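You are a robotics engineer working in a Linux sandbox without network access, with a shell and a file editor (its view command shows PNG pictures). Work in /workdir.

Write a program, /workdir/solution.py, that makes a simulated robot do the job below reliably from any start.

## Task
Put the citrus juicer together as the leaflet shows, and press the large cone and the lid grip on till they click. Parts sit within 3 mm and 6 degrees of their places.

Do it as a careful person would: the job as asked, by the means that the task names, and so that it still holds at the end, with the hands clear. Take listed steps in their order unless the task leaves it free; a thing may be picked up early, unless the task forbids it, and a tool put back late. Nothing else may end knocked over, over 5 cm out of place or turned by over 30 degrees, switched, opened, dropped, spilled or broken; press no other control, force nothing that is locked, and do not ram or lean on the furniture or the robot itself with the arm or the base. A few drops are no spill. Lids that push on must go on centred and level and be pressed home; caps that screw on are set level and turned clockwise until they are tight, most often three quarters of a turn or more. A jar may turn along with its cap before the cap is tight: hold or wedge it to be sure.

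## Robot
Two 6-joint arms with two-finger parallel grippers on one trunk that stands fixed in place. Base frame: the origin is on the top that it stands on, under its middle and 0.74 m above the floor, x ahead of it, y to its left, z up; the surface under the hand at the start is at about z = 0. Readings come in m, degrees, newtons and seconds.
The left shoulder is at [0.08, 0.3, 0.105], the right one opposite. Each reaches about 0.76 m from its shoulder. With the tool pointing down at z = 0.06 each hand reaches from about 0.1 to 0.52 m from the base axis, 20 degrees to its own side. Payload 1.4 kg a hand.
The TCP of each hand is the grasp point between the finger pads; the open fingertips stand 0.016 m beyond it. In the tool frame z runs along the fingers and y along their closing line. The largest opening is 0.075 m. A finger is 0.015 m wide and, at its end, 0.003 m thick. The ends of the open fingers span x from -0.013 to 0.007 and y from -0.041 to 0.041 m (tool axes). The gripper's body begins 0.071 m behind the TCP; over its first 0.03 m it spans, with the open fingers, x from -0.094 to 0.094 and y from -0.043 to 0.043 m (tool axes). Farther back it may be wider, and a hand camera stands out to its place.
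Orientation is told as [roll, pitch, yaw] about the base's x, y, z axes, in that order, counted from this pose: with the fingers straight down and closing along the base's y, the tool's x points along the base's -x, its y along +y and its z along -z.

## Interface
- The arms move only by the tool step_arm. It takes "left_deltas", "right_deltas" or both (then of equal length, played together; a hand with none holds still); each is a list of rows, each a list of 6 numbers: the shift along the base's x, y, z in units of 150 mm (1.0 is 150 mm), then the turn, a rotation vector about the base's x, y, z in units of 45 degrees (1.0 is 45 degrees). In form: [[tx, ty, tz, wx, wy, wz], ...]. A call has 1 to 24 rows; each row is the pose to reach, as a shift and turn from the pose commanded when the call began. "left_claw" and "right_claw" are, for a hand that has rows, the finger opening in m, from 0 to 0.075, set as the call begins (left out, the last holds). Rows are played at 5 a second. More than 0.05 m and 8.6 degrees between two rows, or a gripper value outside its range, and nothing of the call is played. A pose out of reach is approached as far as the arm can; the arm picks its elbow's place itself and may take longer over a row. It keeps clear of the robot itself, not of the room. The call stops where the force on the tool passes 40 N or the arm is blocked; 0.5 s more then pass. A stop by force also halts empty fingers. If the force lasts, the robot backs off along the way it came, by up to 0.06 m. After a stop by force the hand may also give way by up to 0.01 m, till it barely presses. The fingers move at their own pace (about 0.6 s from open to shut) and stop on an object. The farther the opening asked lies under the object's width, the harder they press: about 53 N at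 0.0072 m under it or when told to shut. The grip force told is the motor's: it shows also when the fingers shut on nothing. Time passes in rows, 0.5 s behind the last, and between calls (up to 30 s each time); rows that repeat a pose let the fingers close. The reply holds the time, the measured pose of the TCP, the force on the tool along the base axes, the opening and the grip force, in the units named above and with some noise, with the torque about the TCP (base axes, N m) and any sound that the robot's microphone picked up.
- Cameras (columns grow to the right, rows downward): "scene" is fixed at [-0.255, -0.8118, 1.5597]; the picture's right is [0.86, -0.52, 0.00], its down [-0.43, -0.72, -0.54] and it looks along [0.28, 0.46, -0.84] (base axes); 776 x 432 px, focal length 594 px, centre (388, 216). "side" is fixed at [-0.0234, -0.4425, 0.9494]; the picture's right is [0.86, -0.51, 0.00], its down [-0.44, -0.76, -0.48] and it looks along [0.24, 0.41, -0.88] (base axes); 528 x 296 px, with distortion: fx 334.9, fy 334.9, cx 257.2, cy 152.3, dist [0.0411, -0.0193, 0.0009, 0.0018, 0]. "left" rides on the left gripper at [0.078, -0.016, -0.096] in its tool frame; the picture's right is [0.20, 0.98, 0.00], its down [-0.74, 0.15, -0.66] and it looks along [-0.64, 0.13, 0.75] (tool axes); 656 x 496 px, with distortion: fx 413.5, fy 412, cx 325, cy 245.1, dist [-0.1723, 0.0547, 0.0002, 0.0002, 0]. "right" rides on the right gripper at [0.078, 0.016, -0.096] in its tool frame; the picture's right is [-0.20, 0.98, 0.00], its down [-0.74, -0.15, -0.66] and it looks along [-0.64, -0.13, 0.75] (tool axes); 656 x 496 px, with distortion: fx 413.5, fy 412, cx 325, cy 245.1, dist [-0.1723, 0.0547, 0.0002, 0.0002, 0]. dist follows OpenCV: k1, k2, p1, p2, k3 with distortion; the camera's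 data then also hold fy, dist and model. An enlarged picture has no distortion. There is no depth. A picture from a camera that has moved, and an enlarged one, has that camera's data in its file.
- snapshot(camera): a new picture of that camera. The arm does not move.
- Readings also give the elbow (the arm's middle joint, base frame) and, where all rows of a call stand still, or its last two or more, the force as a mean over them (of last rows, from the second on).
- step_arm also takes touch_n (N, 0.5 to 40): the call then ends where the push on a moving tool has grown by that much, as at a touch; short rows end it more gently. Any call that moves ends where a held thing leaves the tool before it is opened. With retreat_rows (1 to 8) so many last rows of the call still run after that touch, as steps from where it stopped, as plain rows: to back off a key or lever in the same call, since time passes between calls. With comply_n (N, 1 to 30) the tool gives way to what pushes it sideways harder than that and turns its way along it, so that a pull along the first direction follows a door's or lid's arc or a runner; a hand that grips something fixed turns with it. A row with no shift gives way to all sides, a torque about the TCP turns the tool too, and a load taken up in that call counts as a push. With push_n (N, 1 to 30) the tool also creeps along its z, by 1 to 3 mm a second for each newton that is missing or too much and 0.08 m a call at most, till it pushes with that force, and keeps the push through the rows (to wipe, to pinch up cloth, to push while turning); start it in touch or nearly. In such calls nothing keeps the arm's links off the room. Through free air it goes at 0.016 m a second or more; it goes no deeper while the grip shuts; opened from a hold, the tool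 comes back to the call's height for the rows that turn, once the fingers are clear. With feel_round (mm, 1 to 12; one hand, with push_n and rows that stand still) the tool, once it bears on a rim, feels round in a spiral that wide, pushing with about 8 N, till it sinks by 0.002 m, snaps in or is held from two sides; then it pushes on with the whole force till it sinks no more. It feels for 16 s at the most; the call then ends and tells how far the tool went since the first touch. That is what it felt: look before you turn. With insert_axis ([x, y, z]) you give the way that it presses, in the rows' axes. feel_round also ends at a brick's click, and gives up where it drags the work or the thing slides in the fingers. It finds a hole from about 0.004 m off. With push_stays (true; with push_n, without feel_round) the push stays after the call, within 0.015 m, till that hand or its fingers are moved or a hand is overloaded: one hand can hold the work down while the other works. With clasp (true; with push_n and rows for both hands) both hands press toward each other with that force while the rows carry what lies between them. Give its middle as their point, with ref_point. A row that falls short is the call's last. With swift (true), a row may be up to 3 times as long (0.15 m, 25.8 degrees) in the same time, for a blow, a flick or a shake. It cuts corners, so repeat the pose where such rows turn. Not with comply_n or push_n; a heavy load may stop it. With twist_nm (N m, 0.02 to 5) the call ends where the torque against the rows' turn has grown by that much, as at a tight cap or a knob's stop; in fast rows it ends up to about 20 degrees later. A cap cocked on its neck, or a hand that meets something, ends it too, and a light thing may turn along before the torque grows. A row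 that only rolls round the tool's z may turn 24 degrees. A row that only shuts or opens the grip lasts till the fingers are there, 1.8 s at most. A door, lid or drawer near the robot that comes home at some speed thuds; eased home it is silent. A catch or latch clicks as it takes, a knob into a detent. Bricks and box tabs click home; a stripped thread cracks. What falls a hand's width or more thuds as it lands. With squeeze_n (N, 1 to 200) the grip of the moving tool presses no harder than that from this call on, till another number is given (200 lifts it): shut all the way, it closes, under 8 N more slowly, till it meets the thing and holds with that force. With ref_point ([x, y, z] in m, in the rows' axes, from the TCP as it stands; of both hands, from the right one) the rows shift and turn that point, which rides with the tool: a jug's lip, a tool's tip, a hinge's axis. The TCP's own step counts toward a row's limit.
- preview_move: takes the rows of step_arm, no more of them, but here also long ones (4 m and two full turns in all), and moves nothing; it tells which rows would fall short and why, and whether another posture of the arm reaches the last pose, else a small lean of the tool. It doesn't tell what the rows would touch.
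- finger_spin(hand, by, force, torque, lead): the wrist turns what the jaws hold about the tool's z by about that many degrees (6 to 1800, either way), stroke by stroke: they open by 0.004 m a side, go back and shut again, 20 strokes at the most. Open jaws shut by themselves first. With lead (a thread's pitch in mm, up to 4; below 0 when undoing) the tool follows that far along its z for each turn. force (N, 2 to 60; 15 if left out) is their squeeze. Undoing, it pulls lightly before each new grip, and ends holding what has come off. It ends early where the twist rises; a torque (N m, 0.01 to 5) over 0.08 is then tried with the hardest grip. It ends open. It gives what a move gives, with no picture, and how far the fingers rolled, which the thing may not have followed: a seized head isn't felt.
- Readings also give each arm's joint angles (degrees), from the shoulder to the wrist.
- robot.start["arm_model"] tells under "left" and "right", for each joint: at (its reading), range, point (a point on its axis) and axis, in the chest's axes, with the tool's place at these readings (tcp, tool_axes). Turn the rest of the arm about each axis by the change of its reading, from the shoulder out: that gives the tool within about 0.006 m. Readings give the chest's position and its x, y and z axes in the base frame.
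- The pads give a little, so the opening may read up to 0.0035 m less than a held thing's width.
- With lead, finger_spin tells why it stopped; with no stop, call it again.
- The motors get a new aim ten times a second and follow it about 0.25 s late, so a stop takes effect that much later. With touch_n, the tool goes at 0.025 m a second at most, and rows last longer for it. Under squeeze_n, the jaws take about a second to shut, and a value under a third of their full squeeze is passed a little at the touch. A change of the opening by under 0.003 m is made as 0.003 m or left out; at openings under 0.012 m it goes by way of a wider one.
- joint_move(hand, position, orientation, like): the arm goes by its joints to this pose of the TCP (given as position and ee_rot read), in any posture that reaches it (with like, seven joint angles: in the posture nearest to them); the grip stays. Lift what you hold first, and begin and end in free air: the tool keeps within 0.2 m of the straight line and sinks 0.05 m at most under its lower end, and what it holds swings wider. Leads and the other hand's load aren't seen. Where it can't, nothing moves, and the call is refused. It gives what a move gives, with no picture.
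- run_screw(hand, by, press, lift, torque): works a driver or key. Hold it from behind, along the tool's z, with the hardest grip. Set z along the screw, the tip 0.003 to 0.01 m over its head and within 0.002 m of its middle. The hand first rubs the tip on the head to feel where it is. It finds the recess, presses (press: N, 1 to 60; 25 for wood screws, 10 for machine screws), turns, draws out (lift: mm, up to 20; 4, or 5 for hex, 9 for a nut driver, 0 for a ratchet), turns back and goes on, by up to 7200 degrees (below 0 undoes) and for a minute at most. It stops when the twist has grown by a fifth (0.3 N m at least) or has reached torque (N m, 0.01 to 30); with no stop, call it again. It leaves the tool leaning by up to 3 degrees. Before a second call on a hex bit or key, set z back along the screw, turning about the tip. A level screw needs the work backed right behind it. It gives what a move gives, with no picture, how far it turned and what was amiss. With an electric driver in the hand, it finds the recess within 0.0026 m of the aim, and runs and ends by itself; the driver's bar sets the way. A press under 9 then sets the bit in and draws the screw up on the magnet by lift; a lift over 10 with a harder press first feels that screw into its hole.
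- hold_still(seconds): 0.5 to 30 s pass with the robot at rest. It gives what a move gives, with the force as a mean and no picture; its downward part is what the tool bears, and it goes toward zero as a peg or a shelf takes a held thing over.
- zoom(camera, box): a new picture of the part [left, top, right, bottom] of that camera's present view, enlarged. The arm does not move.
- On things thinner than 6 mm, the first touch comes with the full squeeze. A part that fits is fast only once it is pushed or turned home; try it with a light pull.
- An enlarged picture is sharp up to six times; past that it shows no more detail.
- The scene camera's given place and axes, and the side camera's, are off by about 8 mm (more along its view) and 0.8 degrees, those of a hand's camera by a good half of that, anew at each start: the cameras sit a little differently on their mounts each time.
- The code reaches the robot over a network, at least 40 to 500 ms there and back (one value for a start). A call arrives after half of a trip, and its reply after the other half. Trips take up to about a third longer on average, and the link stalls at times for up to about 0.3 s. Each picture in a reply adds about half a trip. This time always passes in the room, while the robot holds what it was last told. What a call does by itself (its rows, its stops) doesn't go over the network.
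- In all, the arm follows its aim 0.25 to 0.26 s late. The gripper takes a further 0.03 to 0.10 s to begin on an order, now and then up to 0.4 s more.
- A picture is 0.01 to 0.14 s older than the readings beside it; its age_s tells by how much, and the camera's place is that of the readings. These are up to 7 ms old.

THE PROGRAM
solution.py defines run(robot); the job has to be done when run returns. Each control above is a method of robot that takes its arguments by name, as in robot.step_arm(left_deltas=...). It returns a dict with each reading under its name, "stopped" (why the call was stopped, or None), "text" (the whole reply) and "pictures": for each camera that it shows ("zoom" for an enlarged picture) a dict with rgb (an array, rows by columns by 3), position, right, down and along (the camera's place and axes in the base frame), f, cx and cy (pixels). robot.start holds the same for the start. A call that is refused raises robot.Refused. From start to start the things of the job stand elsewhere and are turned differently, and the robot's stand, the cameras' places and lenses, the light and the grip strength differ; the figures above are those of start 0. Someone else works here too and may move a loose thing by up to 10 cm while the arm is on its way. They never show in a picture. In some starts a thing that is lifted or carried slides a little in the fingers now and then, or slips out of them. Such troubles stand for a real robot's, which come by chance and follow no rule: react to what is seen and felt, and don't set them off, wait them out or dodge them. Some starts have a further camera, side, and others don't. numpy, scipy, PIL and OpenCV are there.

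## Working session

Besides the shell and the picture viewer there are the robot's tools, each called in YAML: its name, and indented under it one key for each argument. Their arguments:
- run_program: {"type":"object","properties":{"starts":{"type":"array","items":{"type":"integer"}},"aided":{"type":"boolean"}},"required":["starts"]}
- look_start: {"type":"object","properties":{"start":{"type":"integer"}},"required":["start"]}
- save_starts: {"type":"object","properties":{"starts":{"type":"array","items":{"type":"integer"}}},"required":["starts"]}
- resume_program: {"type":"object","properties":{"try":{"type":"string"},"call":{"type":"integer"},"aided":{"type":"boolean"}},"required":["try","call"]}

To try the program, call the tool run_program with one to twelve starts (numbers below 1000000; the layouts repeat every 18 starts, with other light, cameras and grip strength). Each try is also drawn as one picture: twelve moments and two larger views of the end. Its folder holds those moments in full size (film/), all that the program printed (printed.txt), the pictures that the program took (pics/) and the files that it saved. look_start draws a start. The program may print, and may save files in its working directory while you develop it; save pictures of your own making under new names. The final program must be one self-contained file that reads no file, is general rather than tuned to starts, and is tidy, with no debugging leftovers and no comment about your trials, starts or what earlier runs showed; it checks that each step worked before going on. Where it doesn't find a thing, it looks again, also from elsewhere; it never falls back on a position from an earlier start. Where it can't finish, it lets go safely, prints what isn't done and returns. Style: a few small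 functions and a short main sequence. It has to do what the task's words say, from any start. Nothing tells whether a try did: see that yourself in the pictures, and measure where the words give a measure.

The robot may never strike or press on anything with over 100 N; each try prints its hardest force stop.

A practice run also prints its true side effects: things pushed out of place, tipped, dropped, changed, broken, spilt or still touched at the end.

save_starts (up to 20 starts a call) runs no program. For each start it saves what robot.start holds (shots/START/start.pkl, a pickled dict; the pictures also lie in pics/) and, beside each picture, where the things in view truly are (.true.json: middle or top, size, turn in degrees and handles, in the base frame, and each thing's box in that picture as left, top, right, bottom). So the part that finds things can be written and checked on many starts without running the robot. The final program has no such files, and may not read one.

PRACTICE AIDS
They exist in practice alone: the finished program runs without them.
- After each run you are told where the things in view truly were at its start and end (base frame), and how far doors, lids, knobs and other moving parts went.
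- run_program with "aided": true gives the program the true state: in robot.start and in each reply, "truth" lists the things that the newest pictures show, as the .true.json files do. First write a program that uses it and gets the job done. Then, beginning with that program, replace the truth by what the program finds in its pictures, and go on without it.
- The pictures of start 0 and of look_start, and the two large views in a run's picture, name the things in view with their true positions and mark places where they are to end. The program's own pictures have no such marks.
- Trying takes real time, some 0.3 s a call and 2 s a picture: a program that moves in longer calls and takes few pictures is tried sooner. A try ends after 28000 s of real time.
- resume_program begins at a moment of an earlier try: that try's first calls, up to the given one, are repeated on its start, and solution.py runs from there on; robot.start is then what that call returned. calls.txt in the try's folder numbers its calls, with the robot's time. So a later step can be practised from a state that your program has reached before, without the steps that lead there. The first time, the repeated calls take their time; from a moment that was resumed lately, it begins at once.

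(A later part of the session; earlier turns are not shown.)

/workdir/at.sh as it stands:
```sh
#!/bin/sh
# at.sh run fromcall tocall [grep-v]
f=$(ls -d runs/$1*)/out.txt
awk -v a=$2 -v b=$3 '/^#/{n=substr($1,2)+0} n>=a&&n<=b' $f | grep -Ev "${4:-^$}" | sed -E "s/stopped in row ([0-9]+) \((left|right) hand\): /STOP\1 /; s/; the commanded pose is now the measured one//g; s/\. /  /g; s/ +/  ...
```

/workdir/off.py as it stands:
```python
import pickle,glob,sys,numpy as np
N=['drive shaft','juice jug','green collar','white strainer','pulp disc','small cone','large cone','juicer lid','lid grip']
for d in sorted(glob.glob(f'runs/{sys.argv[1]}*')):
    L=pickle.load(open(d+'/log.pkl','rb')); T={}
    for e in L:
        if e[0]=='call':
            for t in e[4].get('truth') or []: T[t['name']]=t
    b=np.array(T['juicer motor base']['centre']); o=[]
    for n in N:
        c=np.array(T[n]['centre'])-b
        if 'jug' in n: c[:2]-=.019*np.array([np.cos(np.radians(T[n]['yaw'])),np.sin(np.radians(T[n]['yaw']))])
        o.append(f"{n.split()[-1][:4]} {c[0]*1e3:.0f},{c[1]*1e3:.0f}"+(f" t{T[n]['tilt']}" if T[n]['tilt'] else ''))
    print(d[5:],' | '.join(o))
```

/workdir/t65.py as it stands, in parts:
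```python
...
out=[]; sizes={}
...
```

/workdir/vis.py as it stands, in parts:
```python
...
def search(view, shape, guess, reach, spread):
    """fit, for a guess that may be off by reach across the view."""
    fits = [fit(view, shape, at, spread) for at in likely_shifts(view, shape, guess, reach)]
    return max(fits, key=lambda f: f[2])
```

```bash
cd /workdir && cat > t72.py <<'E'
# shaft as guide: estimate against truth just before the first lowering of each part
import sys,re,glob,numpy as np,collections
R=collections.defaultdict(list)
num=r'([-\d. e]+)'
for run in sys.argv[1:]:
  for f in sorted(glob.glob(f'runs/{run}_*/out.txt')):
    part=None; last=None; first=False; cams=set()
    for l in open(f):
        if l.startswith('== plan'): part=l.split('plan ')[1].split(' left')[0].split(' right')[0]
        if l.startswith('== insert'): first=True; cams=set()
        m=re.search(r'p\d+ (\w) shaft: (ok|NO).*err \['+num+r'\] tilt (\S+)/(\d+) true \['+num+r'\] est \['+num+r'\]',l)
        if m:
            if m[2]=='ok': cams.add(m[1])
            last=(np.array(m[3].split(),float),float(m[4]),int(m[5]),np.array(m[6].split(),float),np.array(m[7].split(),float))
        if l.startswith('== lower') and first and last and part in('jug','collar','strainer','pulp disc','small cone'):
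            first=False; R[part].append((f[5:-8],len(cams),*last))
for p,rows in R.items():
    t=np.array([r[5][:2] for r in rows]); e=np.array([r[6] for r in rows]); z=np.array([r[2][2] for r in rows])
    print(p,len(rows),'cams',np.bincount([r[1] for r in rows]),'true rms',np.sqrt((t**2).mean()).round(2),'est rms',np.sqrt((e**2).mean()).round(2),'err rms',np.sqrt(((e-t)**2).mean()).round(2),'z',z.mean().round(2),z.std().round(2),'true tilt',np.bincount([r[4] for r in rows]))
    for r in rows:
        if np.linalg.norm(r[6]-r[5][:2])>1.4 or abs(r[2][2]-z.mean())>2: print('   ',r)
E
ls runs | cut -d_ -f1 | uniq -c | tail -12; python t72.py 030 031 032 033 034 036
```

```text
     12 025
     12 026
     12 027
     12 028
     12 029
     12 030
      1 031
     12 032
      3 033
      3 034
     12 035
     12 036
jug 36 cams [ 0 36] true rms 0.51 est rms 0.88 err rms 0.96 z 1.3 0.9 true tilt [31  5]
    ('030_start175', 1, array([-2. ,  0.1,  0.5]), 1.6, 0, array([ 1. ,  0. , 54.5]), array([1.3, 1.4]))
    ('030_start179', 1, array([-1.5,  0.3,  1.2]), 1.0, 1, array([ 0. ,  0. , 54.5]), array([1.7, 0.9]))
    ('030_start181', 1, array([-7.6,  5.6,  2. ]), 0.5, 0, array([-1. ,  0. , 54.5]), array([0.7, 0.6]))
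    ('030_start184', 1, array([4.1, 3.7, 2.1]), 0.2, 1, array([ 0. , -1. , 54.5]), array([0.6, 0.3]))
    ('032_start191', 1, array([-1.3, -4.2,  2. ]), 0.6, 0, array([ 0. ,  1. , 54.5]), array([3.5, 3.5]))
    ('032_start194', 1, array([-6.5,  1.2,  0.9]), 0.8, 1, array([ 0. , -1. , 54.5]), array([0.9, 0.6]))
    ('032_start197', 1, array([1.1, 1.9, 1.5]), 0.2, 0, array([-1. ,  0. , 54.5]), array([0.8, 0.3]))
    ('032_start203', 1, array([-8.6, -4.1,  1.3]), 0.4, 0, array([ 0. , -1. , 54.5]), array([0. , 0.5]))
    ('036_start219', 1, array([6.5, 2. , 3.7]), 0.3, 0, array([-1. ,  0. , 54.5]), array([0.4, 0.5]))
    ('036_start221', 1, array([-12.4,  -1.6,   3.6]), 0.3, 0, array([ 0. , -1. , 54.5]), array([-0.2,  0.6]))
    ('036_start226', 1, array([-6.2,  1.5,  1.2]), 0.7, 0, array([-1. ,  0. , 54.5]), array([0.8, 1.1]))
collar 36 cams [ 0  0 36] true rms 0.31 est rms 0.43 err rms 0.49 z 1.17 1.27 true tilt [36]
    ('030_start185', 2, array([-11.6,  -4.8,   5. ]), 0.1, 0, array([ 0. ,  0. , 54.5]), array([0.1, 0.2]))
    ('032_start191', 2, array([-3.1, -6.6, -1.1]), 0.2, 0, array([ 0. ,  0. , 54.5]), array([1.8, 1.3]))
    ('032_start203', 2, array([-8.6, -5.1,  4.2]), 0.6, 0, array([ 0. ,  0. , 54.5]), array([-0. ,  0.6]))
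    ('036_start219', 2, array([5.2, 2.3, 3.6]), 0.4, 0, array([ 0. ,  0. , 54.5]), array([-0.2,  0.4]))
    ('036_start221', 2, array([-11.7,  -3.1,   3.4]), 0.5, 0, array([-1. ,  0. , 54.5]), array([-0.3,  0.2]))
strainer 36 cams [ 0 25 11] true rms 0.31 est rms 0.62 err rms 0.68 z 1.44 1.31 true tilt [33  3]
    ('030_start181', 1, array([-8.9,  5.1,  2.1]), 0.8, 0, array([ 0. ,  0. , 54.5]), array([ 1.5, -0.3]))
    ('030_start184', 1, array([4.2, 1.1, 3.1]), 1.9, 0, array([ 0. ,  0. , 54.5]), array([ 1.8, -1.8]))
    ('030_start185', 2, array([-11.3,  -4.6,   4.8]), 0.3, 0, array([ 0. ,  0. , 54.5]), array([0.5, 0.3]))
    ('032_start191', 2, array([-3.9, -6.4,  1.5]), 0.6, 0, array([ 0. ,  0. , 54.5]), array([0.9, 1.1]))
    ('032_start194', 1, array([-7.4,  0.7,  0.6]), 1.0, 0, array([ 0. ,  0. , 54.5]), array([1., 1.]))
    ('032_start197', 1, array([0.8, 1. , 0.9]), 0.8, 0, array([-1. ,  0. , 54.5]), array([ 0.5, -1. ]))
    ('032_start203', 1, array([-8.5, -5.7,  4.2]), 0.6, 0, array([ 0. ,  0. , 54.5]), array([0.1, 0.1]))
    ('036_start219', 2, array([5.2, 2.2, 3.5]), 0.1, 0, array([ 0. ,  0. , 54.5]), array([-0. ,  0.2]))
    ('036_start222', 1, array([2.6, 2.3, 1.3]), 0.6, 0, array([ 0. , -1. , 54.5]), array([0.8, 0.5]))
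    ('036_start226', 1, array([-6.8, -0.2,  2.1]), 1.3, 0, array([ 0. ,  0. , 54.5]), array([ 1.4, -0.5]))
    ('036_start227', 1, array([-0.2, -0.8,  0.3]), 1.7, 0, array([ 0. ,  0. , 54.5]), array([ 1.4, -0.5]))
pulp disc 37 cams [ 0 25 12] true rms 0.37 est rms 0.87 err rms 0.99 z 1.68 1.85 true tilt [29  8]
    ('030_start177', 2, array([ 4.2,  2.5, -0.5]), 0.4, 0, array([ 0. ,  0. , 54.5]), array([ 0.9, -0.1]))
    ('030_start180', 2, array([-4. ,  0.3,  3. ]), 0.9, 0, array([ 0. ,  0. , 54.5]), array([1.6, 0.4]))
    ('030_start185', 1, array([-8.9, -2.4,  7.8]), 1.8, 1, array([-1. ,  0. , 54.5]), array([2. , 2.2]))
    ('032_start191', 1, array([-2.5, -6.1,  1.6]), 1.0, 1, array([-1. ,  0. , 54.5]), array([1.2, 1.3]))
    ('032_start192', 1, array([-2.,  5.,  6.]), 2.0, 1, array([ 0. ,  0. , 54.5]), array([2.1, 1.2]))
    ('032_start194', 1, array([-7. ,  1.4,  0.7]), 1.5, 0, array([ 0. ,  0. , 54.5]), array([1.4, 1.5]))
    ('032_start196', 1, array([11.8, -5.5,  0.3]), 0.6, 0, array([ 0. ,  0. , 54.5]), array([0.1, 1.5]))
    ('032_start198', 1, array([-8.6,  0.3,  1.3]), 0.9, 0, array([ 0. ,  0. , 54.5]), array([-1.7, -1.1]))
    ('032_start203', 2, array([-7.2, -5. ,  5.8]), 0.8, 0, array([-1. , -1. , 54.5]), array([ 0.5, -0.2]))
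    ('036_start227', 1, array([-0.1,  2.2,  3.9]), 2.1, 0, array([ 0. ,  0. , 54.5]), array([1.7, 2.3]))
    ('036_start227', 1, array([0.4, 2.6, 3.8]), 2.0, 1, array([ 0. ,  0. , 54.5]), array([1.4, 1.9]))
small cone 35 cams [ 0  0 35] true rms 0.36 est rms 0.44 err rms 0.54 z 1.34 1.96 true tilt [31  4]
    ('030_start185', 2, array([-10.7,  -3.8,   7. ]), 0.5, 0, array([-1. , -1. , 54.5]), array([ 0.2, -0.2]))
    ('032_start192', 2, array([-3.8,  3. ,  9. ]), 1.2, 0, array([ 0. ,  0. , 54.5]), array([ 0.1, -0.6]))
    ('032_start203', 2, array([-7.3, -4.8,  3.9]), 0.8, 0, array([-1. , -1. , 54.5]), array([ 0.2, -0. ]))
```

```bash
cd /workdir && W=175 ./at.sh 036_start227 476 520 | cut -c1-175; cat src/g_*.py | sed -n '/^def marker/,/^def survey/p'
```

```text
#476 t924 l n15 [440.8 328.7 240.5] F [2 0 -1] w 56.7 
#477 t927 l n14 [385 102.2 242.3] F [-1 1 -1] w 56.7 load [-1.3 -1.1 221.7] [-0.4 1] 
#478 t931 r n13 [347.1 -139.1 317.5] F [-2 -2 -4] w 74.8 
#479 t934 r n12 [290.2 -12.1 319.6] F [2 2 2] w 74.8 
 p183 r strainer: ok 0.74 inn [0.2 -0.5 0.7] 0.1 err [-0.4 -1.2 0.2] tilt 0.2/0 true [0 1 119.6] est [0.4 -0.7]
 p184 l small cone: ok 0.86 inn [0.9 0.4 -0.9] 0.4 err [-1.1 -0.4 0.4] tilt 0.0/0 true [0 2 139.7] est [-0.4 1.1]
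 p184 l large cone: ok 0.83 inn [0 0 0.8] 0.2 err [0.7 -0 -0.5] tilt 1.1/1 true [-2 0 221.5] est [-0.6 -0.5]
 p185 r small cone: ok 0.82 inn [-0.7 -0.3 -0.2] 0.1 err [-0.7 -0.9 -0] tilt 0.1/0 true [0 2 139.7] est [0 0.7]
 p185 r large cone: ok 0.88 inn [0.5 -0.4 0.9] 0.1 err [0.3 -0 -0.5] tilt 1.1/1 true [-2 0 221.5] est [-1.1 -0.5]
 misfit small cone 0.4 [0.7 -0.3 0.3] [0.1 0.1]
== line_up left 
 p186 l small cone: ok 0.84 inn [-0 0.5 -0.8] 0.1 err [-0.7 -0.8 -0.1] tilt 0.1/0 true [0 2 139.7] est [0 0.7]
 p186 l large cone: ok 0.84 inn [-0 0.1 0.7] 0.0 err [0.3 -0.1 -0.5] tilt 1.1/1 true [-2 0 221.5] est [-1 -0.6]
 p187 r small cone: ok 0.82 inn [0 0.1 -0.4] 0.1 err [-0.7 -0.8 -0.1] tilt 0.1/0 true [0 2 139.7] est [0 0.7]
 p187 r large cone: ok 0.88 inn [0.2 -0.3 0.9] 0.1 err [0.2 -0 -0.6] tilt 1.1/1 true [-2 0 221.5] est [-1.2 -0.5]
#485 t938 l n13 [384.1 105.8 210.3] F [0 1 0] w 56.7 load [-2.1 2.8 189.7] [-0.4 0.2] 
#486 t940 l n6 [384.1 105.7 210.3] F [0 -1 0] w 56.7 load [-2.2 2.7 189.7] [-0.4 0.3] 
#487 t942 l n6 [384.2 105.7 210.3] F [-1 -1 -1] w 56.7 load [-2.1 2.7 189.7] [-0.4 0.3] 
#488 t944 l n6 [384.3 105.9 210.4] F [0 0 -1] w 56.7 load [-2 2.9 189.8] [-0.3 0.3] 
#489 t946 l n6 [384.2 105.6 210.5] F [-1 0 -1] w 56.7 load [-2.1 2.5 189.9] [-0.3 0.5] 
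 p188 l small cone: ok 0.78 inn [0.7 1.1 -0.4] 0.1 err [-0.6 -0.7 -0.1] tilt 0.1/0 true [0 2 139.7] est [0.1 0.9]
 p188 l large cone: ok 0.85 inn [-0 0 0.5] 0.2 err [-0.1 -0 -0.2] tilt 0.6/1 true [-3 3 189.5] est [-2.5 2.5]
 p189 r small cone: ok 0.75 inn [-0.1 0.4 -0.7] 0.1 err [-0.6 -0.7 -0.1] tilt 0.1/0 true [0 2 139.7] est [0.2 0.8]
 p189 r large cone: ok 0.90 inn [-0.2 -0.3 1] 0.4 err [0 -0.1 -0.3] tilt 0.5/1 true [-3 3 189.5] est [-2.3 2.5]
#492 t948 l n6 [383.8 105.1 210] F [-2 0 -1] w 56.7 load [-2.4 2 189.4] [-0.1 0.6] 
#493 t950 l n6 [384 105.1 210.1] F [-1 2 -2] w 56.7 load [-2.2 2.1 189.5] [-0.2 0.4] 
#494 t952 l n6 [384.3 105.7 210.6] F [0 0 -1] w 56.7 load [-1.8 2.6 190] [-0.3 0.4] 
#495 t953 l n6 [384.4 105.7 210.6] F [-1 1 -2] w 56.7 load [-1.7 2.6 190] [-0.2 0.5] 
#496 t955 l n6 [384.3 105.3 210.7] F [-1 1 -1] w 56.7 load [-1.8 2.2 190.1] [-0.2 0.6] 
#497 t957 l n6 [384.2 105.3 210.8] F [-1 -1 0] w 56.7 load [-2 2.2 190.2] [-0.2 0.6] 
== lower left 
#498 t960 l n11 [386.5 103.5 200.8] F [-2 1 -3] w 56.7 load [-0.2 0.7 180] [1.1 -0.3] 
#499 t962 l n10 [385.7 104.5 185.3] F [1 1 -1] w 56.7 load [-0.7 1.6 164.6] [0.5 -0.1] 
#500 t965 l n9 [385.3 105.2 170.4] F [0 0 -3] w 56.7 load [-1.1 2.3 149.7] [0.4 -0.2] 
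#501 t967 l n8 [385.7 104.6 164.6] F [0 0 2] w 56.7 load [-0.4 1.5 144] [-0.4 0.3] 
 p190 l small cone: ok 0.69 inn [0.8 -0.4 -0.1] 0.3 err [0.6 -1.5 -0.3] tilt 0.0/1 true [-1 3 139.7] est [0.3 1.1]
 p190 l large cone: ok 0.78 inn [-0 0.1 0] 0.2 err [0.2 -1.4 0.4] tilt 0.4/1 true [-1 3 143.5] est [-0.1 1.1]
 p191 r small cone: ok 0.71 inn [0.9 0 0.1] 0.0 err [0.5 -1.5 -0.2] tilt 0.1/1 true [-1 3 139.7] est [0.2 1.1]
 p191 r large cone: ok 0.85 inn [0 0.1 -0.2] 0.3 err [0.3 -1.4 0.4] tilt 0.5/1 true [-1 3 143.5] est [-0 1.1]
== press left
#504 t969 l n5 [384.5 104.7 162.6] F [1 -1 13] w 56.7 load [-1.6 1.6 141.9] [0.2 0.2] 
#505 t970 l n3 [383.2 105.3 161] F [0 -1 18] w 56.7 load [-3 2.3 140.3] [0.6 -0] 
#506 t971 l n3 [381.5 105.8 157.5] F [0 0 20] w 56.7 load [-5 3 136.7] [1.1 -0.3] ['heard: snap']
#507 t973 l n7 [385.8 104.6 163.4] F [-1 0 1] w 56.7 load [-0.2 1.5 142.8] [-0.2 0.4] 
== centre left
 p192 l strainer: ok 0.70 inn [1 -0.2 -0.9] 0.2 err [0.6 -1.5 -0] tilt 0.2/0 true [-1 2 119.6] est [0.3 0]
 p192 l large cone: ok 0.80 inn [0 0 0.2] 0.6 err [0 -1.3 0.1] tilt 0.3/0 true [-1 3 142.5] est [-0.3 1.3]
 p193 r strainer: ok 0.80 inn [0.3 -0.4 0.3] 0.1 err [0.4 -1.4 -0.1] tilt 0.2/0 true [-1 2 119.6] est [0.1 0.1]
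 p193 r large cone: ok 0.81 inn [-0.2 0.2 -0.1] 0.1 err [0.2 -1.3 0.1] tilt 0.3/0 true [-1 3 142.5] est [-0.1 1.2]
#510 t976 l n6 [386 104.1 164] F [0 0 -1] w 56.7 load [0 1 143.4] [-0.2 0.4] 
 p194 l strainer: ok 0.72 inn [0 0.7 -0.5] 0.3 err [0.4 -1.4 0] tilt 0.2/0 true [-1 2 119.6] est [0.1 0.1]
 p194 l large cone: ok 0.77 inn [-0 -0 -0.] 0.5 err [0.4 -1.5 0.4] tilt 0.3/0 true [-1 3 142.5] est [0 1.1]
 p195 r strainer: ok 0.79 inn [-0 -0.4 0.5] 0.0 err [0.4 -1.5 0] tilt 0.2/0 true [-1 2 119.6] est [0.1 0.1]
 p195 r large cone: ok 0.85 inn [-0 -0.1 -0.4] 0.1 err [0.3 -1.5 0.3] tilt 0.2/0 true [-1 3 142.5] est [-0 1.]
#513 t978 l n6 [385.7 103.9 163.7] F [1 0 0] w 56.7 load [-0.2 0.8 143] [-0 0.3] 
 p196 l strainer: ok 0.72 inn [-0 0.3 -0.5] 0.2 err [0.4 -1.4 0] tilt 0.2/0 true [-1 2 119.6] est [0.1 0.1]
 p196 l large cone: ok 0.79 inn [0.1 -0 -0.1] 0.5 err [0.3 -1.6 0.2] tilt 0.2/0 true [-1 3 142.5] est [-0 0.9]
 p197 r strainer: ok 0.78 inn [-0.1 -0.3 0.5] 0.0 err [0.5 -1.4 -0] tilt 0.2/0 true [-1 2 119.6] est [0.1 0.1]
 p197 r large cone: ok 0.88 inn [0 0.2 -0.3] 0.1 err [0.3 -1.6 0.2] tilt 0.2/0 true [-1 3 142.5] est [-0 0.9]
== release left base
#516 t980 l n2 [385.8 104.3 163.6] F [0 0 -2] w 56.7 load [-0.1 1.2 142.9] [0.1 0.2] 
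#517 t981 l n6 [385.7 104 163.8] F [-1 0 -1] w 74.8 
#518 t985 l n15 [387 104.4 236.4] F [0 0 -1] w 74.8 
 p198 l small cone: NO 0.00 inn [0 0 0.] 0.0 err [0.5 -0.6 -0.2] tilt 0.1/0 true [-1 2 139.7] est [0.2 1]
 p198 l large cone: ok 0.71 inn [0.3 -0 -1.7] 0.7 err [-0.4 0.1 0.3] tilt 0.5/0 true [-1 2 142.5] est [-0.8 1.7]
 p199 r small cone: ok 0.64 inn [-0.3 0.9 0.6] 0.2 err [0.6 -0.6 -0.1] tilt 0.1/0 true [-1 2 139.7] est [0.2 1]
 p199 r large cone: ok 0.74 inn [-0.9 -0.7 0.8] 0.7 err [0.3 -0.4 -0.4] tilt 0.2/0 true [-1 2 142.5] est [-0.1 1.2]
== seek 
== examine lid
def marker(cell):
    """The part of the juicer that shows best where it stands."""
    return max(cell.stack, key=lambda part: part.shape.radius * (not part.shape.clear))


def has_moved(arm):
    """Measure where the juicer stands, if need be from a better place. Tells whether it has been moved."""
    cell, eye, post, before = arm.cell, arm.eye, arm.joints, arm.cell.base.middle()
    marks = [part for part in cell.stack[::-1] if part.shape.radius >= BASE.radius and part is not cell.jug]
    if not any(eye.look(mark, reach=.02) for mark in marks[:2]):
        view_from(arm, np.vstack([mark.sample() for mark in marks]), cell.base, slope=30 * DEG, distance=.35)
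        if not any(eye.finds(mark) for mark in marks[::-1]):
            raise Setback('the juicer is not where it was')
    if norm(cell.base.middle() - before) < .02:
        if norm(arm.joints - post) > .05:
            travel(arm, post)
        return False
    if cell.jug in cell.stack:
        eye.find_turn(cell.handle, 360 * DEG)
    elif cell.shaft not in cell.stack:
        eye.find_turn(cell.socket, 60 * DEG)
    return True


def wake(cell):
    """Raise the hands, and learn from the fingers in the pictures how the cameras sit."""
    for arm in cell.arms:
        arm.glide(pose(shift=arm.place()[:3, 3] * [1, 1, 0] + .2 * Z) @ pointing(0, 22 * DEG), .02)
        arm.eye.look(arm.fingers)
    for arm in cell.arms:
        park(arm)
        arm.eye.look(arm.fingers)


def survey(cell):
```

```bash
cd /workdir && cat t62.py; python t62.py 036; python off.py 036; sed -n '/^def survey/,$p' src/g_*.py; sed -n '/^def examine/,/^def marker/p' src/g_*.py
```

```text
# mean true offsets of the stack after each release, and the estimate's error at the end of each centre
import pickle,glob,sys,re,numpy as np
from collections import defaultdict
np.set_printoptions(precision=1,suppress=True,linewidth=200)
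N=['drive shaft','juice jug','green collar','white strainer','pulp disc','small cone','large cone','juicer lid','lid grip']
S=['shaft','jug','collar','strainer','pulp disc','small cone','large cone','lid','lid grip']
A=defaultdict(list); E=defaultdict(list); END=[]
def offs(T):
    b=np.array(T['juicer motor base']['centre']); o=np.full((9,2),np.nan)
    for i,k in enumerate(N):
        if k not in T: continue
        c=np.array(T[k]['centre'])-b
        if 'jug' in k: c[:2]-=.019*np.array([np.cos(np.radians(T[k]['yaw'])),np.sin(np.radians(T[k]['yaw']))])
        if np.hypot(*c[:2])<.008: o[i]=c[:2]*1e3
    return o
for run in sys.argv[1:]:
  for d in sorted(glob.glob(f'runs/{run}*')):
    try: L=pickle.load(open(d+'/log.pkl','rb'))
    except Exception: continue
    T={}; H={}
    for e in L:
        if e[0]=='call':
            for t in e[4].get('truth') or []: T[t['name']]=t
            H[e[1]]=dict(T)
    END.append(offs(T))
    n=0; part=''; pend=None; state=None; last={}
    for l in open(d+'/out.txt'):
        if l.startswith('#'): n=int(l.split()[0][1:])
        if l.startswith('== plan'): part=' '.join(l.split(' tilt ')[0].split()[2:-1])
        if l.startswith('== '):
            if state=='centre':
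                for k,v in last.items(): E[part,k].append(v)
            last={}
            was=state; state=l.split()[1]
            if state in('centre',) or (state=='release' and was=='centre'): pend=state
        m=re.match(r'   p\d+ (\w) ([\w ]+): ok.* true \[(.*?)\] est \[(.*?)\]',l)
        if m and state=='centre':
            last[m[2]]=np.r_[np.array(m[3].split(),float)[:2],np.array(m[4].split(),float)]
        if pend and l.startswith('   p'):
            A[part,pend].append(offs(H[min(n+1,max(H))])); pend=None
import warnings; warnings.simplefilter('ignore')
print('mean x of', S)
for p in S:
    for w in('centre','release'):
        a=np.array(A[p,w])
        if a.ndim==3: print(f'{p:11}{w:8}',len(a),np.nanmean(a[:,:,0],0),' rms',np.sqrt(np.nanmean((a**2).sum(2),0)))
END=np.array(END); r=np.hypot(*END.transpose(2,0,1))
print('end',np.nanmean(END,0).T, np.sqrt(np.nanmean(r**2,0)))
print(np.sort(np.nanmax(r,1)))

for k,v in E.items():
    v=np.array(v); print(k,len(v),'true',v[:,:2].mean(0),'est',v[:,2:].mean(0),'est-true',(v[:,2:]-v[:,:2]).mean(0),(v[:,2:]-v[:,:2]).std(0))
for p in S:
    v=np.array(E[p,p]); print(p,np.sort(np.hypot(*v[:,2:].T)))
mean x of ['shaft', 'jug', 'collar', 'strainer', 'pulp disc', 'small cone', 'large cone', 'lid', 'lid grip']
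shaft      centre   12 [-0.2  nan  nan  nan  nan  nan  nan  nan  nan]  rms [0.9 nan nan nan nan nan nan nan nan]
shaft      release  12 [-0.2  nan  nan  nan  nan  nan  nan  nan  nan]  rms [0.7 nan nan nan nan nan nan nan nan]
jug        centre   12 [-0.2  0.1  nan  nan  nan  nan  nan  nan  nan]  rms [0.5 1.  nan nan nan nan nan nan nan]
jug        release  12 [-0.2 -0.   nan  nan  nan  nan  nan  nan  nan]  rms [0.5 0.9 nan nan nan nan nan nan nan]
collar     centre   12 [ 0.1 -0.1  0.1  nan  nan  nan  nan  nan  nan]  rms [0.7 0.9 1.  nan nan nan nan nan nan]
collar     release  12 [ 0.  -0.1  0.   nan  nan  nan  nan  nan  nan]  rms [0.7 0.9 0.8 nan nan nan nan nan nan]
strainer   centre   12 [ 0.3 -0.1 -0.2  0.1  nan  nan  nan  nan  nan]  rms [0.8 0.9 1.  1.1 nan nan nan nan nan]
strainer   release  12 [ 0.2 -0.1 -0.2  0.1  nan  nan  nan  nan  nan]  rms [0.5 0.9 1.  1.  nan nan nan nan nan]
pulp disc  centre   12 [ 0.3 -0.  -0.3 -0.1  0.1  nan  nan  nan  nan]  rms [0.7 0.9 0.9 1.  1.4 nan nan nan nan]
pulp disc  release  12 [ 0.2 -0.  -0.2  0.1 -0.2  nan  nan  nan  nan]  rms [0.5 0.9 1.  1.1 0.9 nan nan nan nan]
small cone centre   12 [0.2 0.4 0.5 0.5 0.6 0.  nan nan nan]  rms [0.9 0.9 1.1 1.2 1.3 1.4 nan nan nan]
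small cone release  12 [0.2 0.4 0.5 0.5 0.5 0.2 nan nan nan]  rms [0.8 0.9 1.1 1.2 1.1 1.2 nan nan nan]
large cone centre   12 [ 0.   0.1  0.3  0.  -0.1  0.2  0.1  nan  nan]  rms [1.2 0.8 1.  1.3 1.7 1.8 1.7 nan nan]
large cone release  12 [-0.2  0.1  0.3  0.  -0.1  0.   0.   nan  nan]  rms [1.  0.8 1.  1.3 1.7 1.4 1.4 nan nan]
lid        centre   12 [-0.1  0.1  0.3 -0.1 -0.1  0.   0.  -0.2  nan]  rms [1.  0.8 1.  1.4 1.7 1.4 1.4 1.9 nan]
lid        release  12 [-0.3  0.1  0.3 -0.1 -0.1  0.   0.  -0.3  nan]  rms [1.1 0.8 1.  1.4 1.7 1.4 1.4 1.5 nan]
lid grip   centre   12 [-0.2  0.1  0.3 -0.1 -0.2  0.   0.  -0.3 -0.3]  rms [1.  0.9 0.9 1.4 1.7 1.5 1.5 1.5 1.4]
lid grip   release  12 [-0.2  0.1  0.3 -0.1 -0.2  0.   0.  -0.2 -0.2]  rms [1.  0.9 0.9 1.4 1.7 1.5 1.5 1.2 1.2]
end [[-0.2  0.1  0.3 -0.1 -0.2  0.   0.  -0.2 -0.2]
 [-0.2 -0.1 -0.1 -0.1  0.4 -0.  -0.  -0.1 -0.1]] [1.  0.9 0.9 1.4 1.7 1.5 1.5 1.2 1.2]
[1.  1.1 1.4 1.4 1.4 1.4 1.4 2.  2.2 2.2 2.2 3.2]
('shaft', 'base') 12 true [0. 0.] est [0. 0.] est-true [0. 0.] [0. 0.]
('shaft', 'shaft') 12 true [-0.2 -0.1] est [-0.  -0.1] est-true [0.2 0. ] [0.5 0.6]
('jug', 'base') 12 true [0. 0.] est [0. 0.] est-true [0. 0.] [0. 0.]
('jug', 'jug') 12 true [ 0.2 -0.6] est [0.1 0.1] est-true [-0.   0.6] [0.5 0.4]
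('collar', 'base') 12 true [0. 0.] est [0. 0.] est-true [0. 0.] [0. 0.]
('collar', 'collar') 12 true [ 0.  -0.2] est [ 0.2 -0. ] est-true [0.2 0.2] [0.3 0.4]
('strainer', 'base') 12 true [0. 0.] est [0. 0.] est-true [0. 0.] [0. 0.]
('strainer', 'strainer') 12 true [0.1 0. ] est [ 0.1 -0. ] est-true [-0. -0.] [0.5 0.5]
('pulp disc', 'strainer') 12 true [ 0.  -0.2] est [ 0.1 -0.1] est-true [0.1 0.2] [0.6 0.5]
('pulp disc', 'pulp disc') 12 true [-0.1 -0.2] est [ 0.1 -0.2] est-true [ 0.2 -0. ] [0.5 0.6]
('small cone', 'strainer') 12 true [ 0.5 -0.3] est [ 0.2 -0.1] est-true [-0.3  0.2] [0.5 0.8]
('small cone', 'small cone') 12 true [ 0.1 -0.2] est [-0.3  0.2] est-true [-0.4  0.3] [0.6 0.8]
('large cone', 'strainer') 12 true [0.  0.1] est [-0.  0.] est-true [-0.  -0.1] [0.9 0.8]
('large cone', 'large cone') 12 true [0.1 0.2] est [0.1 0.2] est-true [ 0. -0.] [0.8 0.8]
('lid', 'strainer') 12 true [-0.1  0.1] est [0.1 0. ] est-true [ 0.1 -0.1] [0.9 0.6]
('lid', 'lid') 12 true [-0.1 -0.2] est [-0.1 -0.1] est-true [-0.  0.] [0.6 0.6]
('lid grip', 'strainer') 12 true [ 0.  -0.1] est [0.2 0.1] est-true [0.2 0.1] [0.7 0.7]
('lid grip', 'lid grip') 12 true [-0.2 -0.2] est [ 0.1 -0. ] est-true [0.3 0.2] [0.8 0.6]
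shaft [0.1 0.1 0.2 0.2 0.3 0.3 0.3 0.4 0.4 0.5 0.5 0.7]
jug [0.  0.1 0.2 0.2 0.3 0.4 0.5 0.6 0.7 0.7 0.7 0.8]
collar [0.  0.2 0.2 0.3 0.4 0.5 0.5 0.6 0.6 0.7 0.8 0.8]
strainer [0.2 0.3 0.4 0.4 0.5 0.5 0.5 0.6 0.6 0.8 0.8 0.8]
pulp disc [0.2 0.2 0.3 0.4 0.4 0.4 0.4 0.5 0.7 0.7 0.8 0.8]
small cone [0.2 0.3 0.4 0.4 0.5 0.7 0.8 0.9 0.9 0.9 1.  1.1]
large cone [0.2 0.4 0.5 0.5 0.6 0.7 0.9 0.9 1.  1.1 1.2 1.9]
lid [0.  0.2 0.2 0.4 0.6 0.7 0.7 0.8 0.9 0.9 1.  1.1]
lid grip [0.3 0.4 0.5 0.5 0.6 0.8 0.8 1.  1.  1.1 1.3 1.6]
036_start216 shaf 0,0 t1 | jug 1,-1 | coll 1,-1 | stra 1,-1 | disc 1,0 | cone 1,0 | cone 1,0 | lid 1,0 | grip 1,0
036_start217 shaf -1,0 t1 | jug 1,1 | coll 0,0 | stra 0,0 | disc -1,0 | cone -1,0 | cone -1,0 | lid -1,0 | grip -1,0
036_start218 shaf 0,0 t1 | jug -0,0 | coll 0,0 | stra -1,0 | disc -1,1 | cone -1,0 | cone -1,0 | lid 0,0 | grip 0,0
036_start219 shaf -1,0 | jug -0,-0 | coll 0,1 | stra -1,1 | disc -1,1 | cone 0,0 | cone 0,0 | lid 0,1 | grip 0,1
036_start220 shaf 1,-1 t1 | jug 1,-1 | coll 1,0 | stra 2,0 | disc 2,0 | cone 2,-1 | cone 2,-1 | lid 1,-1 | grip 1,-1
036_start221 shaf 0,-1 | jug -0,-0 | coll 0,0 | stra 0,-1 | disc 0,0 | cone 0,0 | cone 0,0 | lid -1,-1 | grip -1,-1
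036_start222 shaf 0,-1 t1 | jug 1,-1 | coll 0,-1 | stra -1,-1 | disc -2,-1 | cone -1,-1 | cone -1,-1 | lid -1,-1 | grip -1,-1
036_start223 shaf 0,1 | jug -1,-0 | coll 0,0 | stra 0,0 | disc 1,1 | cone 0,1 | cone 0,1 | lid 0,0 | grip 0,0
036_start224 shaf 1,0 t1 | jug 1,-1 | coll 1,0 | stra 1,0 | disc 1,1 | cone 2,0 | cone 2,0 | lid 1,0 | grip 1,0
036_start225 shaf 0,0 | jug 0,0 | coll 1,0 | stra 1,0 | disc 1,0 | cone 1,0 | cone 1,0 | lid 1,0 | grip 1,0
036_start226 shaf -1,-1 t2 | jug -0,-0 | coll -1,-1 | stra -2,-1 | disc -2,-1 | cone -2,-1 | cone -2,-1 | lid -1,0 | grip -1,0
036_start227 shaf -1,1 t1 | jug -0,1 | coll 0,1 | stra -1,2 | disc -1,3 | cone -1,2 | cone -1,2 | lid -2,1 | grip -2,1
def survey(cell):
    """Find the parts, and learn by looks at the base from several places how the arms are off."""
    wanted = [cell.base, cell.holder, *cell.steps[1:]]
    scan(cell.scene, wanted)
    seek(cell, [cell.base])
    for arm in cell.arms[::-1]:
        park(cell.other(arm))
        for aside in (-30 * DEG, 30 * DEG):
            view_from(arm, cell.base.sample(), cell.base, slope=45 * DEG + aside / 3, aside=aside)
            if not arm.eye.finds(cell.base):
                cell.base.forget()
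                raise Setback('the base is not where it was')
            scan(arm.eye, wanted)
        arm.eye.find_turn(cell.socket, 60 * DEG)
    cell.base.trust = 1.
    with contextlib.suppress(Setback):
        seek(cell, wanted)
    seek(cell, [cell.holder, cell.jug])
    cell.shaft.local, cell.holder.shape = cell.holder.place(), HOLDER
    cell.shaft.unsettle(.005, 3 * DEG)
    examine(cell, cell.jug)


def examine(cell, part):
    """Look closely at a part on the table, and find out anew how it lies and how it is turned."""
    eye = inspect(cell, part.sample(), part, distance=.2 + 1.5 * part.shape.size)
    if part is cell.shaft:
        eye.find_turn(part, 60 * DEG)
        return
    view = eye.picture(eye.surround(part, .015))
    eye.aim(view, part)
    hints = [part.place(), *likely_shifts(view, part.shape, part.place(), .03, np.array([X, Y]))]
    part.forget()
    detect(eye, [view], part, part.last_seen[2, 2] < .9, hints)
    if not part.known:
        scan(eye, [part])
        raise Setback(f'the {part.name} is not where it was')
    if part is cell.jug:
        cell.handle.local = np.eye(4)
        eye.find_turn(cell.handle, 360 * DEG)


def marker(cell):
```

```bash
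cd /workdir && cat u.py | head -60; grep -l "viewpoint" t*.py e*.py x*.py; cat mk.sh ed.py
```

```text
import pickle,cv2,numpy as np,json,glob,sys
np.set_printoptions(precision=4,suppress=True,linewidth=200)
def dec(p):
    if isinstance(p['rgb'],bytes): p['rgb']=cv2.imdecode(np.frombuffer(p['rgb'],np.uint8),1)
    return p
def pics(run):
    P=[e for e in pickle.load(open(f'runs/{run}/log.pkl','rb')) if e[0]=='pic']
    for e in P: dec(e[3])
    return P
def mont(out,ims,cols,w,flip=True,labels=None):
    T=[]
    h=max(int(i.shape[0]*w/i.shape[1]) for i in ims)
    for k,i in enumerate(ims):
        if flip: i=i[::-1,::-1]
        j=cv2.resize(np.ascontiguousarray(i),(w,int(i.shape[0]*w/i.shape[1])),interpolation=cv2.INTER_AREA if w<i.shape[1] else cv2.INTER_CUBIC)
        t=np.zeros((h,w,3),np.uint8); t[:j.shape[0]]=j
        cv2.putText(t,str(labels[k] if labels else k),(3,14),0,.5,(255,0,255),1); T.append(t)
    while len(T)%cols: T.append(np.zeros_like(T[0]))
    cv2.imwrite(out,np.vstack([np.hstack(T[i:i+cols]) for i in range(0,len(T),cols)])[...,::-1])
def dots(im,uv,col=(255,0,0),r=1.2):
    for p in uv: cv2.circle(im,tuple(np.round(p*16).astype(int).tolist()),int(r*16),col,-1,cv2.LINE_AA,4)
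t43.py
e1.py
#!/bin/sh
# mk.sh [final]: build solution.py from src/
cd /workdir; cat src/[a-h]_*.py > solution.py; [ "$1" = final ] || cat devfoot.py $1 >> solution.py; python -m pyflakes solution.py 2>/dev/null | head; python -c "import ast;ast.parse(open('solution.py').read())"
def sub(f,*pairs):
    import glob
    f=glob.glob(f'/workdir/src/{f}_*.py')[0] if len(f)==1 else f
    s=open(f).read()
    for a,b in pairs:
        assert s.count(a)==1,(f,s.count(a),a); s=s.replace(a,b)
    open(f,'w').write(s)
```

```bash
cd /workdir && cat t43.py | head -60; cat dev.py | head -50; cat src/a_*.py | sed -n '95,239p'
```

```text
from t10 import *
for n in map(int,sys.argv[1:]):
    cell=world(n); out=[]
    for a in cell.arms: a.joints=a.turned(PERCHES[0],20*DEG)
    for part in cell.steps:
        part.local=on_axis(cell,part)
        if part.design.click:
          for arm in cell.arms:
            r,tools=ratings(arm,part,part.place(),grasps(part))
            if r.max()<.3: continue
            arm.joints=arm.solve(tools[r.argmax()])[0]; arm.opening=part.design.pinch[2]; w=cell.other(arm); o=f'{part.name[-4:]} {arm.side[0]}:'
            for aside in (60,-60):
                c,q=viewpoint(w,np.vstack([cell.base.sample(),part.sample()]),cell.base,slope=25*DEG,distance=.35,aside=aside*DEG)
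                if q is None: o+=" none"; continue
                cam=(w.posture(q)[0]@w.eye.local)[:3,3]; d=cell.base.middle()+.06*Z-cam
                o+=f' {np.degrees(np.arctan2(d[1],d[0])):.0f}/{np.degrees(np.arcsin(-d[2]/norm(d))):.0f}/{norm(d)*100:.0f}'
            out.append(o); arm.joints=arm.turned(PERCHES[0],20*DEG)
        cell.stack.append(part)
    print(n,' | '.join(out))
LOG=[]
def enc(p): return dict(p,rgb=cv2.imencode('.jpg',p['rgb'],[cv2.IMWRITE_JPEG_QUALITY,97,cv2.IMWRITE_JPEG_SAMPLING_FACTOR,cv2.IMWRITE_JPEG_SAMPLING_FACTOR_444])[1].tobytes())
class Arm(Kin):
    def __init__(s,robot,side):
        st=robot.start
        super().__init__(st,side); s.robot=robot; s.side=side; s.read(st); s.sh=s.pt[0]
    def read(s,r):
        n=s.side
        s.T=pose(Rot.from_euler('xyz',r[n+'_ee_rot'],degrees=True).as_matrix()@DOWN,r[n+'_position'])
        s.q=np.radians(r[n+'_joint angles'])[J]; s.F=np.array(r[n+'_wrist_force']); s.w=r[n+'_grip_width']; s.r=r
    def step(s,rows,claw=None,**kw):
        kw[s.side+'_deltas']=[[float(x) for x in np.r_[np.array(r[:3])/.15,np.degrees(r[3:])/45]] for r in rows]
        if claw is not None: kw[s.side+'_claw']=float(claw)
        r=s.robot.step_arm(**kw); s.read(r); LOG.append(('step',s.side,kw,{k:v for k,v in r.items() if k!='pictures'}))
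        ex=[l for l in r['text'].split('\n') if not l.startswith(('t:','left_','right_','chest','left joints','right joints'))]
        if ex or r['stopped']: print('   !',r['stopped'],ex)
        return r
    def delta(s,G,T=None):
        T=s.T if T is None else T
        return np.r_[G[:3,3]-T[:3,3],logr(G[:3,:3]@T[:3,:3].T)]
    def line(s,G,stepm=.02,hold=0,**kw):
        d=s.delta(G); n=int(min(24-hold,max(2,np.ceil(np.linalg.norm(d[:3])/stepm),np.ceil(np.linalg.norm(d[3:])/.1))))
        return s.step([d*min(1,(i+1)/n) for i in range(n+hold)],**kw)
    def swing(s,G,**kw):
        q,e=s.ik(G)
        if e>1e-3: print('unreachable',G[:3,3],e)
        q0=s.q; T0=s.fk(q0); P=[s.fk(q0+(q-q0)*t) for t in np.linspace(0,1,21)]
        D=np.array([s.delta(b,a) for a,b in zip(P,P[1:])])
        n=int(max(3,20*1.57*max(np.linalg.norm(D[:,:3],axis=1).max()/.045,np.linalg.norm(D[:,3:],axis=1).max()/.135)+1))
        P=[s.fk(q0+(q-q0)*(1-np.cos(np.pi*(i+1)/n))/2) for i in range(n)]
        for i in range(0,n,24):
            r=s.step([s.delta(p,T0) for p in P[i:i+24]],**kw); T0=P[min(n,i+24)-1]
        return r
    def az(s,p): return np.degrees(np.arctan2(p[1]-s.sh[1],p[0]-s.sh[0]))
    def at_(s,p,tilt,daz=0): return pose(tool(s.az(p)+daz,tilt),p)
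    def snap(s,tag=''):
        r=s.robot.snapshot(camera=s.side); p=r['pictures'][s.side]
        LOG.append(('pic',s.side,tag,enc(p),s.T.copy(),s.q.copy(),s.w,r.get('truth'))); return p
    def zoom(s,box,tag=''):
        r=s.robot.zoom(camera=s.side,box=[int(b) for b in box]); p=r['pictures']['zoom']
        LOG.append(('pic',s.side,tag,enc(p),s.T.copy(),s.q.copy(),s.w,r.get('truth'))); return p
def proj(p,X):
    d=np.array(X)-p['position']; z=d@p['along']
    return np.array([p['cx']+p['f']*(d@p['right'])/z,p['cy']+p['f']*(d@p['down'])/z]),z
def szoom(robot,cam,X,rad,tag=''):
    p=robot.start['pictures'][cam]; (u,v),z=proj(p,X); h=max(rad*p['f']/z,p['rgb'].shape[0]/12)
    try: r=robot.zoom(camera=cam,box=[int(u-h),int(v-h),int(u+h),int(v+h)])
    except robot.Refused as e: print(e); return
    LOG.append(('spic',cam,tag,enc(r['pictures']['zoom']),r.get('truth'))); return r
def run(robot):
    return (1 - np.cos(np.pi * np.arange(1, count + 1) / count)) / 2


def grid(*values):
    """All combinations of the values, one array for each."""
    return [a.ravel() for a in np.meshgrid(*values, indexing='ij')]


AROUND = unit(np.array([way for way in itertools.product((-1, 0, 1), repeat=3) if any(way)]))


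class Solid:
    """The convex hull of some corners."""

    def __init__(self, corners):
        hull = ConvexHull(corners)
        self.corners, self.planes = corners[hull.vertices], np.unique(hull.equations.round(6), axis=0)
        shares = np.array([(i, j, 4 - i - j) for i in range(5) for j in range(5 - i)]) / 4
        self.skin = np.unique((shares @ corners[hull.simplices]).reshape(-1, 3).round(4), axis=0)
        self.bounds = np.vstack([self.planes, np.c_[AROUND, -(corners @ AROUND.T).max(0)]])

    def gaps(self, points):
        """About how far points are from it, and never farther."""
        return (points @ self.bounds[:, :3].T + self.bounds[:, 3]).max(-1)

    def hides(self, points, eye):
        near, far = (p @ self.planes[:, :3].T + self.planes[:, 3] - .001 for p in (points, eye))
        cut = near / np.where(near == far, 1e-9, near - far)
        enter = np.where(near > 0, np.where(far < 0, cut, 2), 0).max(-1)
        return enter < np.where((far > 0) & (near <= 0), cut, 1).min(-1)


def box(*spans):
    return Solid(np.column_stack(grid(*spans)) / 1000)


class Shape:
    """A solid of revolution. outline: (radius, height, weight of that ring as an edge) in mm, from
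    the bottom outward, up and inward again. lines: further edges, as (weight, chain of points).
    sure: the least share of its edges that a picture of it shows. tube: its lines are this thick."""

    def __init__(self, outline, lines=(), sure=.5, clear=False, smooth=True, tube=0, tint=None):
        outline = np.array(outline, float)
        self.rz, self.weights = outline[:, :2] / 1000, outline[:, 2]
        self.sure, self.clear, self.smooth, self.tube, self.keyed = sure, clear, smooth, tube / 1000, bool(lines)
        self.radius, self.height = self.rz.max(0)
        self.size, self.tint = max(self.radius, self.height / 2), tint
        self.grain = np.clip(self.radius / 16, .0015, .003)
        self.normals = unit(np.diff(self.rz, axis=0)[:, ::-1] * [1, -1])
        chains = [(weight, np.array(chain) / 1000) for weight, chain in lines]
        self.lines = [(weight, a, b) for weight, chain in chains for a, b in zip(chain, chain[1:])]
        self.skin = self.surface()
        ways = np.vstack([self.ring(1, z, 12, 0)[:, :3] for z in (-3, 0, 3)])
        self.hull = Solid(self.skin[(self.skin @ ways.T).argmax(0)])
        self.envelope = np.vstack([self.ring(norm(self.skin[:, :2], axis=1).max() + .008, z, 12, 0)[:, :3]
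                                   for z in (-.008, self.height + .008)])

    def surface(self):
        """Points all over the shape."""
        rz = np.vstack([np.linspace(a, b, int(norm(b - a) / .008) + 2)[:-1]
                        for a, b in zip(self.rz, self.rz[1:])])
        rings = [self.ring(r, z, int(r * 700) + 6, 0)[:, :3] for r, z in rz]
        lines = [np.linspace(a, b, 5) + way * self.tube / 2 for _, a, b in self.lines for way in (X, Y, Z, -Y, -Z)]
        return np.vstack(lines if self.tube else rings + lines[::5])

    @staticmethod
    def ring(r, z, count, weight):
        a = np.linspace(0, 2 * np.pi, count, endpoint=False)
        c, s, one = np.cos(a), np.sin(a), np.ones(count)
        return np.c_[r * c, r * s, z * one, -s, c, 0 * one, weight * one]

    def edges(self, eye):
        """Points, directions and weights of the edges for an eye, all in the shape's frame."""
        gap = self.size / 14
        found = []
        for i, ((r, z), weight) in enumerate(zip(self.rz, self.weights)):
            ring = self.ring(r, z, int(np.clip(2 * np.pi * r / gap, 30, 80)), weight)
            if self.smooth and not self.clear and 0 < i < len(self.normals):
                sight = np.c_[unit(ring[:, :2]) @ eye[:2] - r, eye[2] - ring[:, 2]]
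                ring[(sight @ self.normals[i - 1]) * (sight @ self.normals[i]) < 0, 6] = 1
            found.append(ring[ring[:, 6] > 0])
        for weight, a, b in self.straight_edges(eye):
            count = max(int(norm(b - a) / gap + .8), 2)
            along = (np.arange(count)[:, None] + .5) / count
            found.append(np.c_[a + along * (b - a), np.tile(np.r_[unit(b - a), weight], (count, 1))])
        found = np.vstack(found)
        if not self.clear:
            found = found[~self.hides(found[:, :3], eye)]
        return found[:, :3], found[:, 3:6], found[:, 6]

    def straight_edges(self, eye):
        """Its lines, and those along which its outer faces turn away from the eye."""
        if self.tube:
            return [(weight, *(np.array([a, b]) + side * self.tube * unit(np.cross(b - a, eye - a))))
                    for weight, a, b in self.lines for side in (.5, -.5)]
        lines = list(self.lines)
        for a, b, (nr, nz) in zip(self.rz, self.rz[1:], self.normals):
            c = (nr * a[0] - nz * (eye[2] - a[1])) / max(nr * np.hypot(*eye[:2]), 1e-9)
            if self.smooth and nr > .1 and abs(c) < 1:
                for t in np.arctan2(eye[1], eye[0]) + np.array([1, -1]) * np.arccos(c):
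                    lines.append((1, *(np.array([r * np.cos(t), r * np.sin(t), z]) for r, z in (a, b))))
        return lines

    def hides(self, points, eye):
        """Which of the points lie behind the solid."""
        ray = unit(eye - points)
        p = points + ray * .0012 + unit(points * [1, 1, 0]) * 5e-5
        (r0, z0), (r1, z1) = self.rz[:-1].T, self.rz[1:].T
        z1 = np.where(z1 == z0, z0 + 1e-6, z1)
        slope = (r1 - r0) / (z1 - z0)
        r, dr = r0 + slope * (p[:, 2:] - z0), slope * ray[:, 2:]
        a = (ray[:, :2] ** 2).sum(1)[:, None] - dr * dr
        b = (ray[:, :2] * p[:, :2]).sum(1)[:, None] - r * dr
        c = (p[:, :2] ** 2).sum(1)[:, None] - r * r
        hidden = np.zeros(len(p), bool)
        with np.errstate(invalid='ignore', divide='ignore'):
            for sign in (1, -1):
                t = (-b + sign * np.sqrt(b * b - a * c)) / a
                z = p[:, 2:] + t * ray[:, 2:]
                hidden |= ((t > 0) & ((z - z0) * (z - z1) <= 0)).any(1)
        return hidden

    def middle(self, at):
        return apply(at, Z * self.height / 2)

    def sample(self, at):
        """Some sixty points of its skin."""
        return apply(at, self.skin[::len(self.skin) // 60 + 1])

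    def resting(self, tilt, bearing=0.):
        """The pose in which it lies on the table, tilted toward a bearing, with its middle over the origin."""
        at = pose(Z * bearing) @ pose(Y * tilt)
        return pose(shift=-np.r_[self.middle(at)[:2], apply(at, self.skin)[:, 2].min()]) @ at

    def tilts(self):
        """The tilts other than upright at which it can lie."""
        hull = ConvexHull(np.vstack([self.rz, self.rz * [-1, 1]]))
        centre, found = np.array([0, self.skin[:, 2].mean()]), []
        for (a, b), (nr, nz, _) in zip(hull.points[hull.simplices], hull.equations):
            side = norm(b - a)
            if nr > -1e-6 and nz > -.99 and side > .009 and -.1 < (centre - a) @ (b - a) / side ** 2 < 1.1:
                found.append(np.arctan2(abs(nr), -nz))
        return found
```

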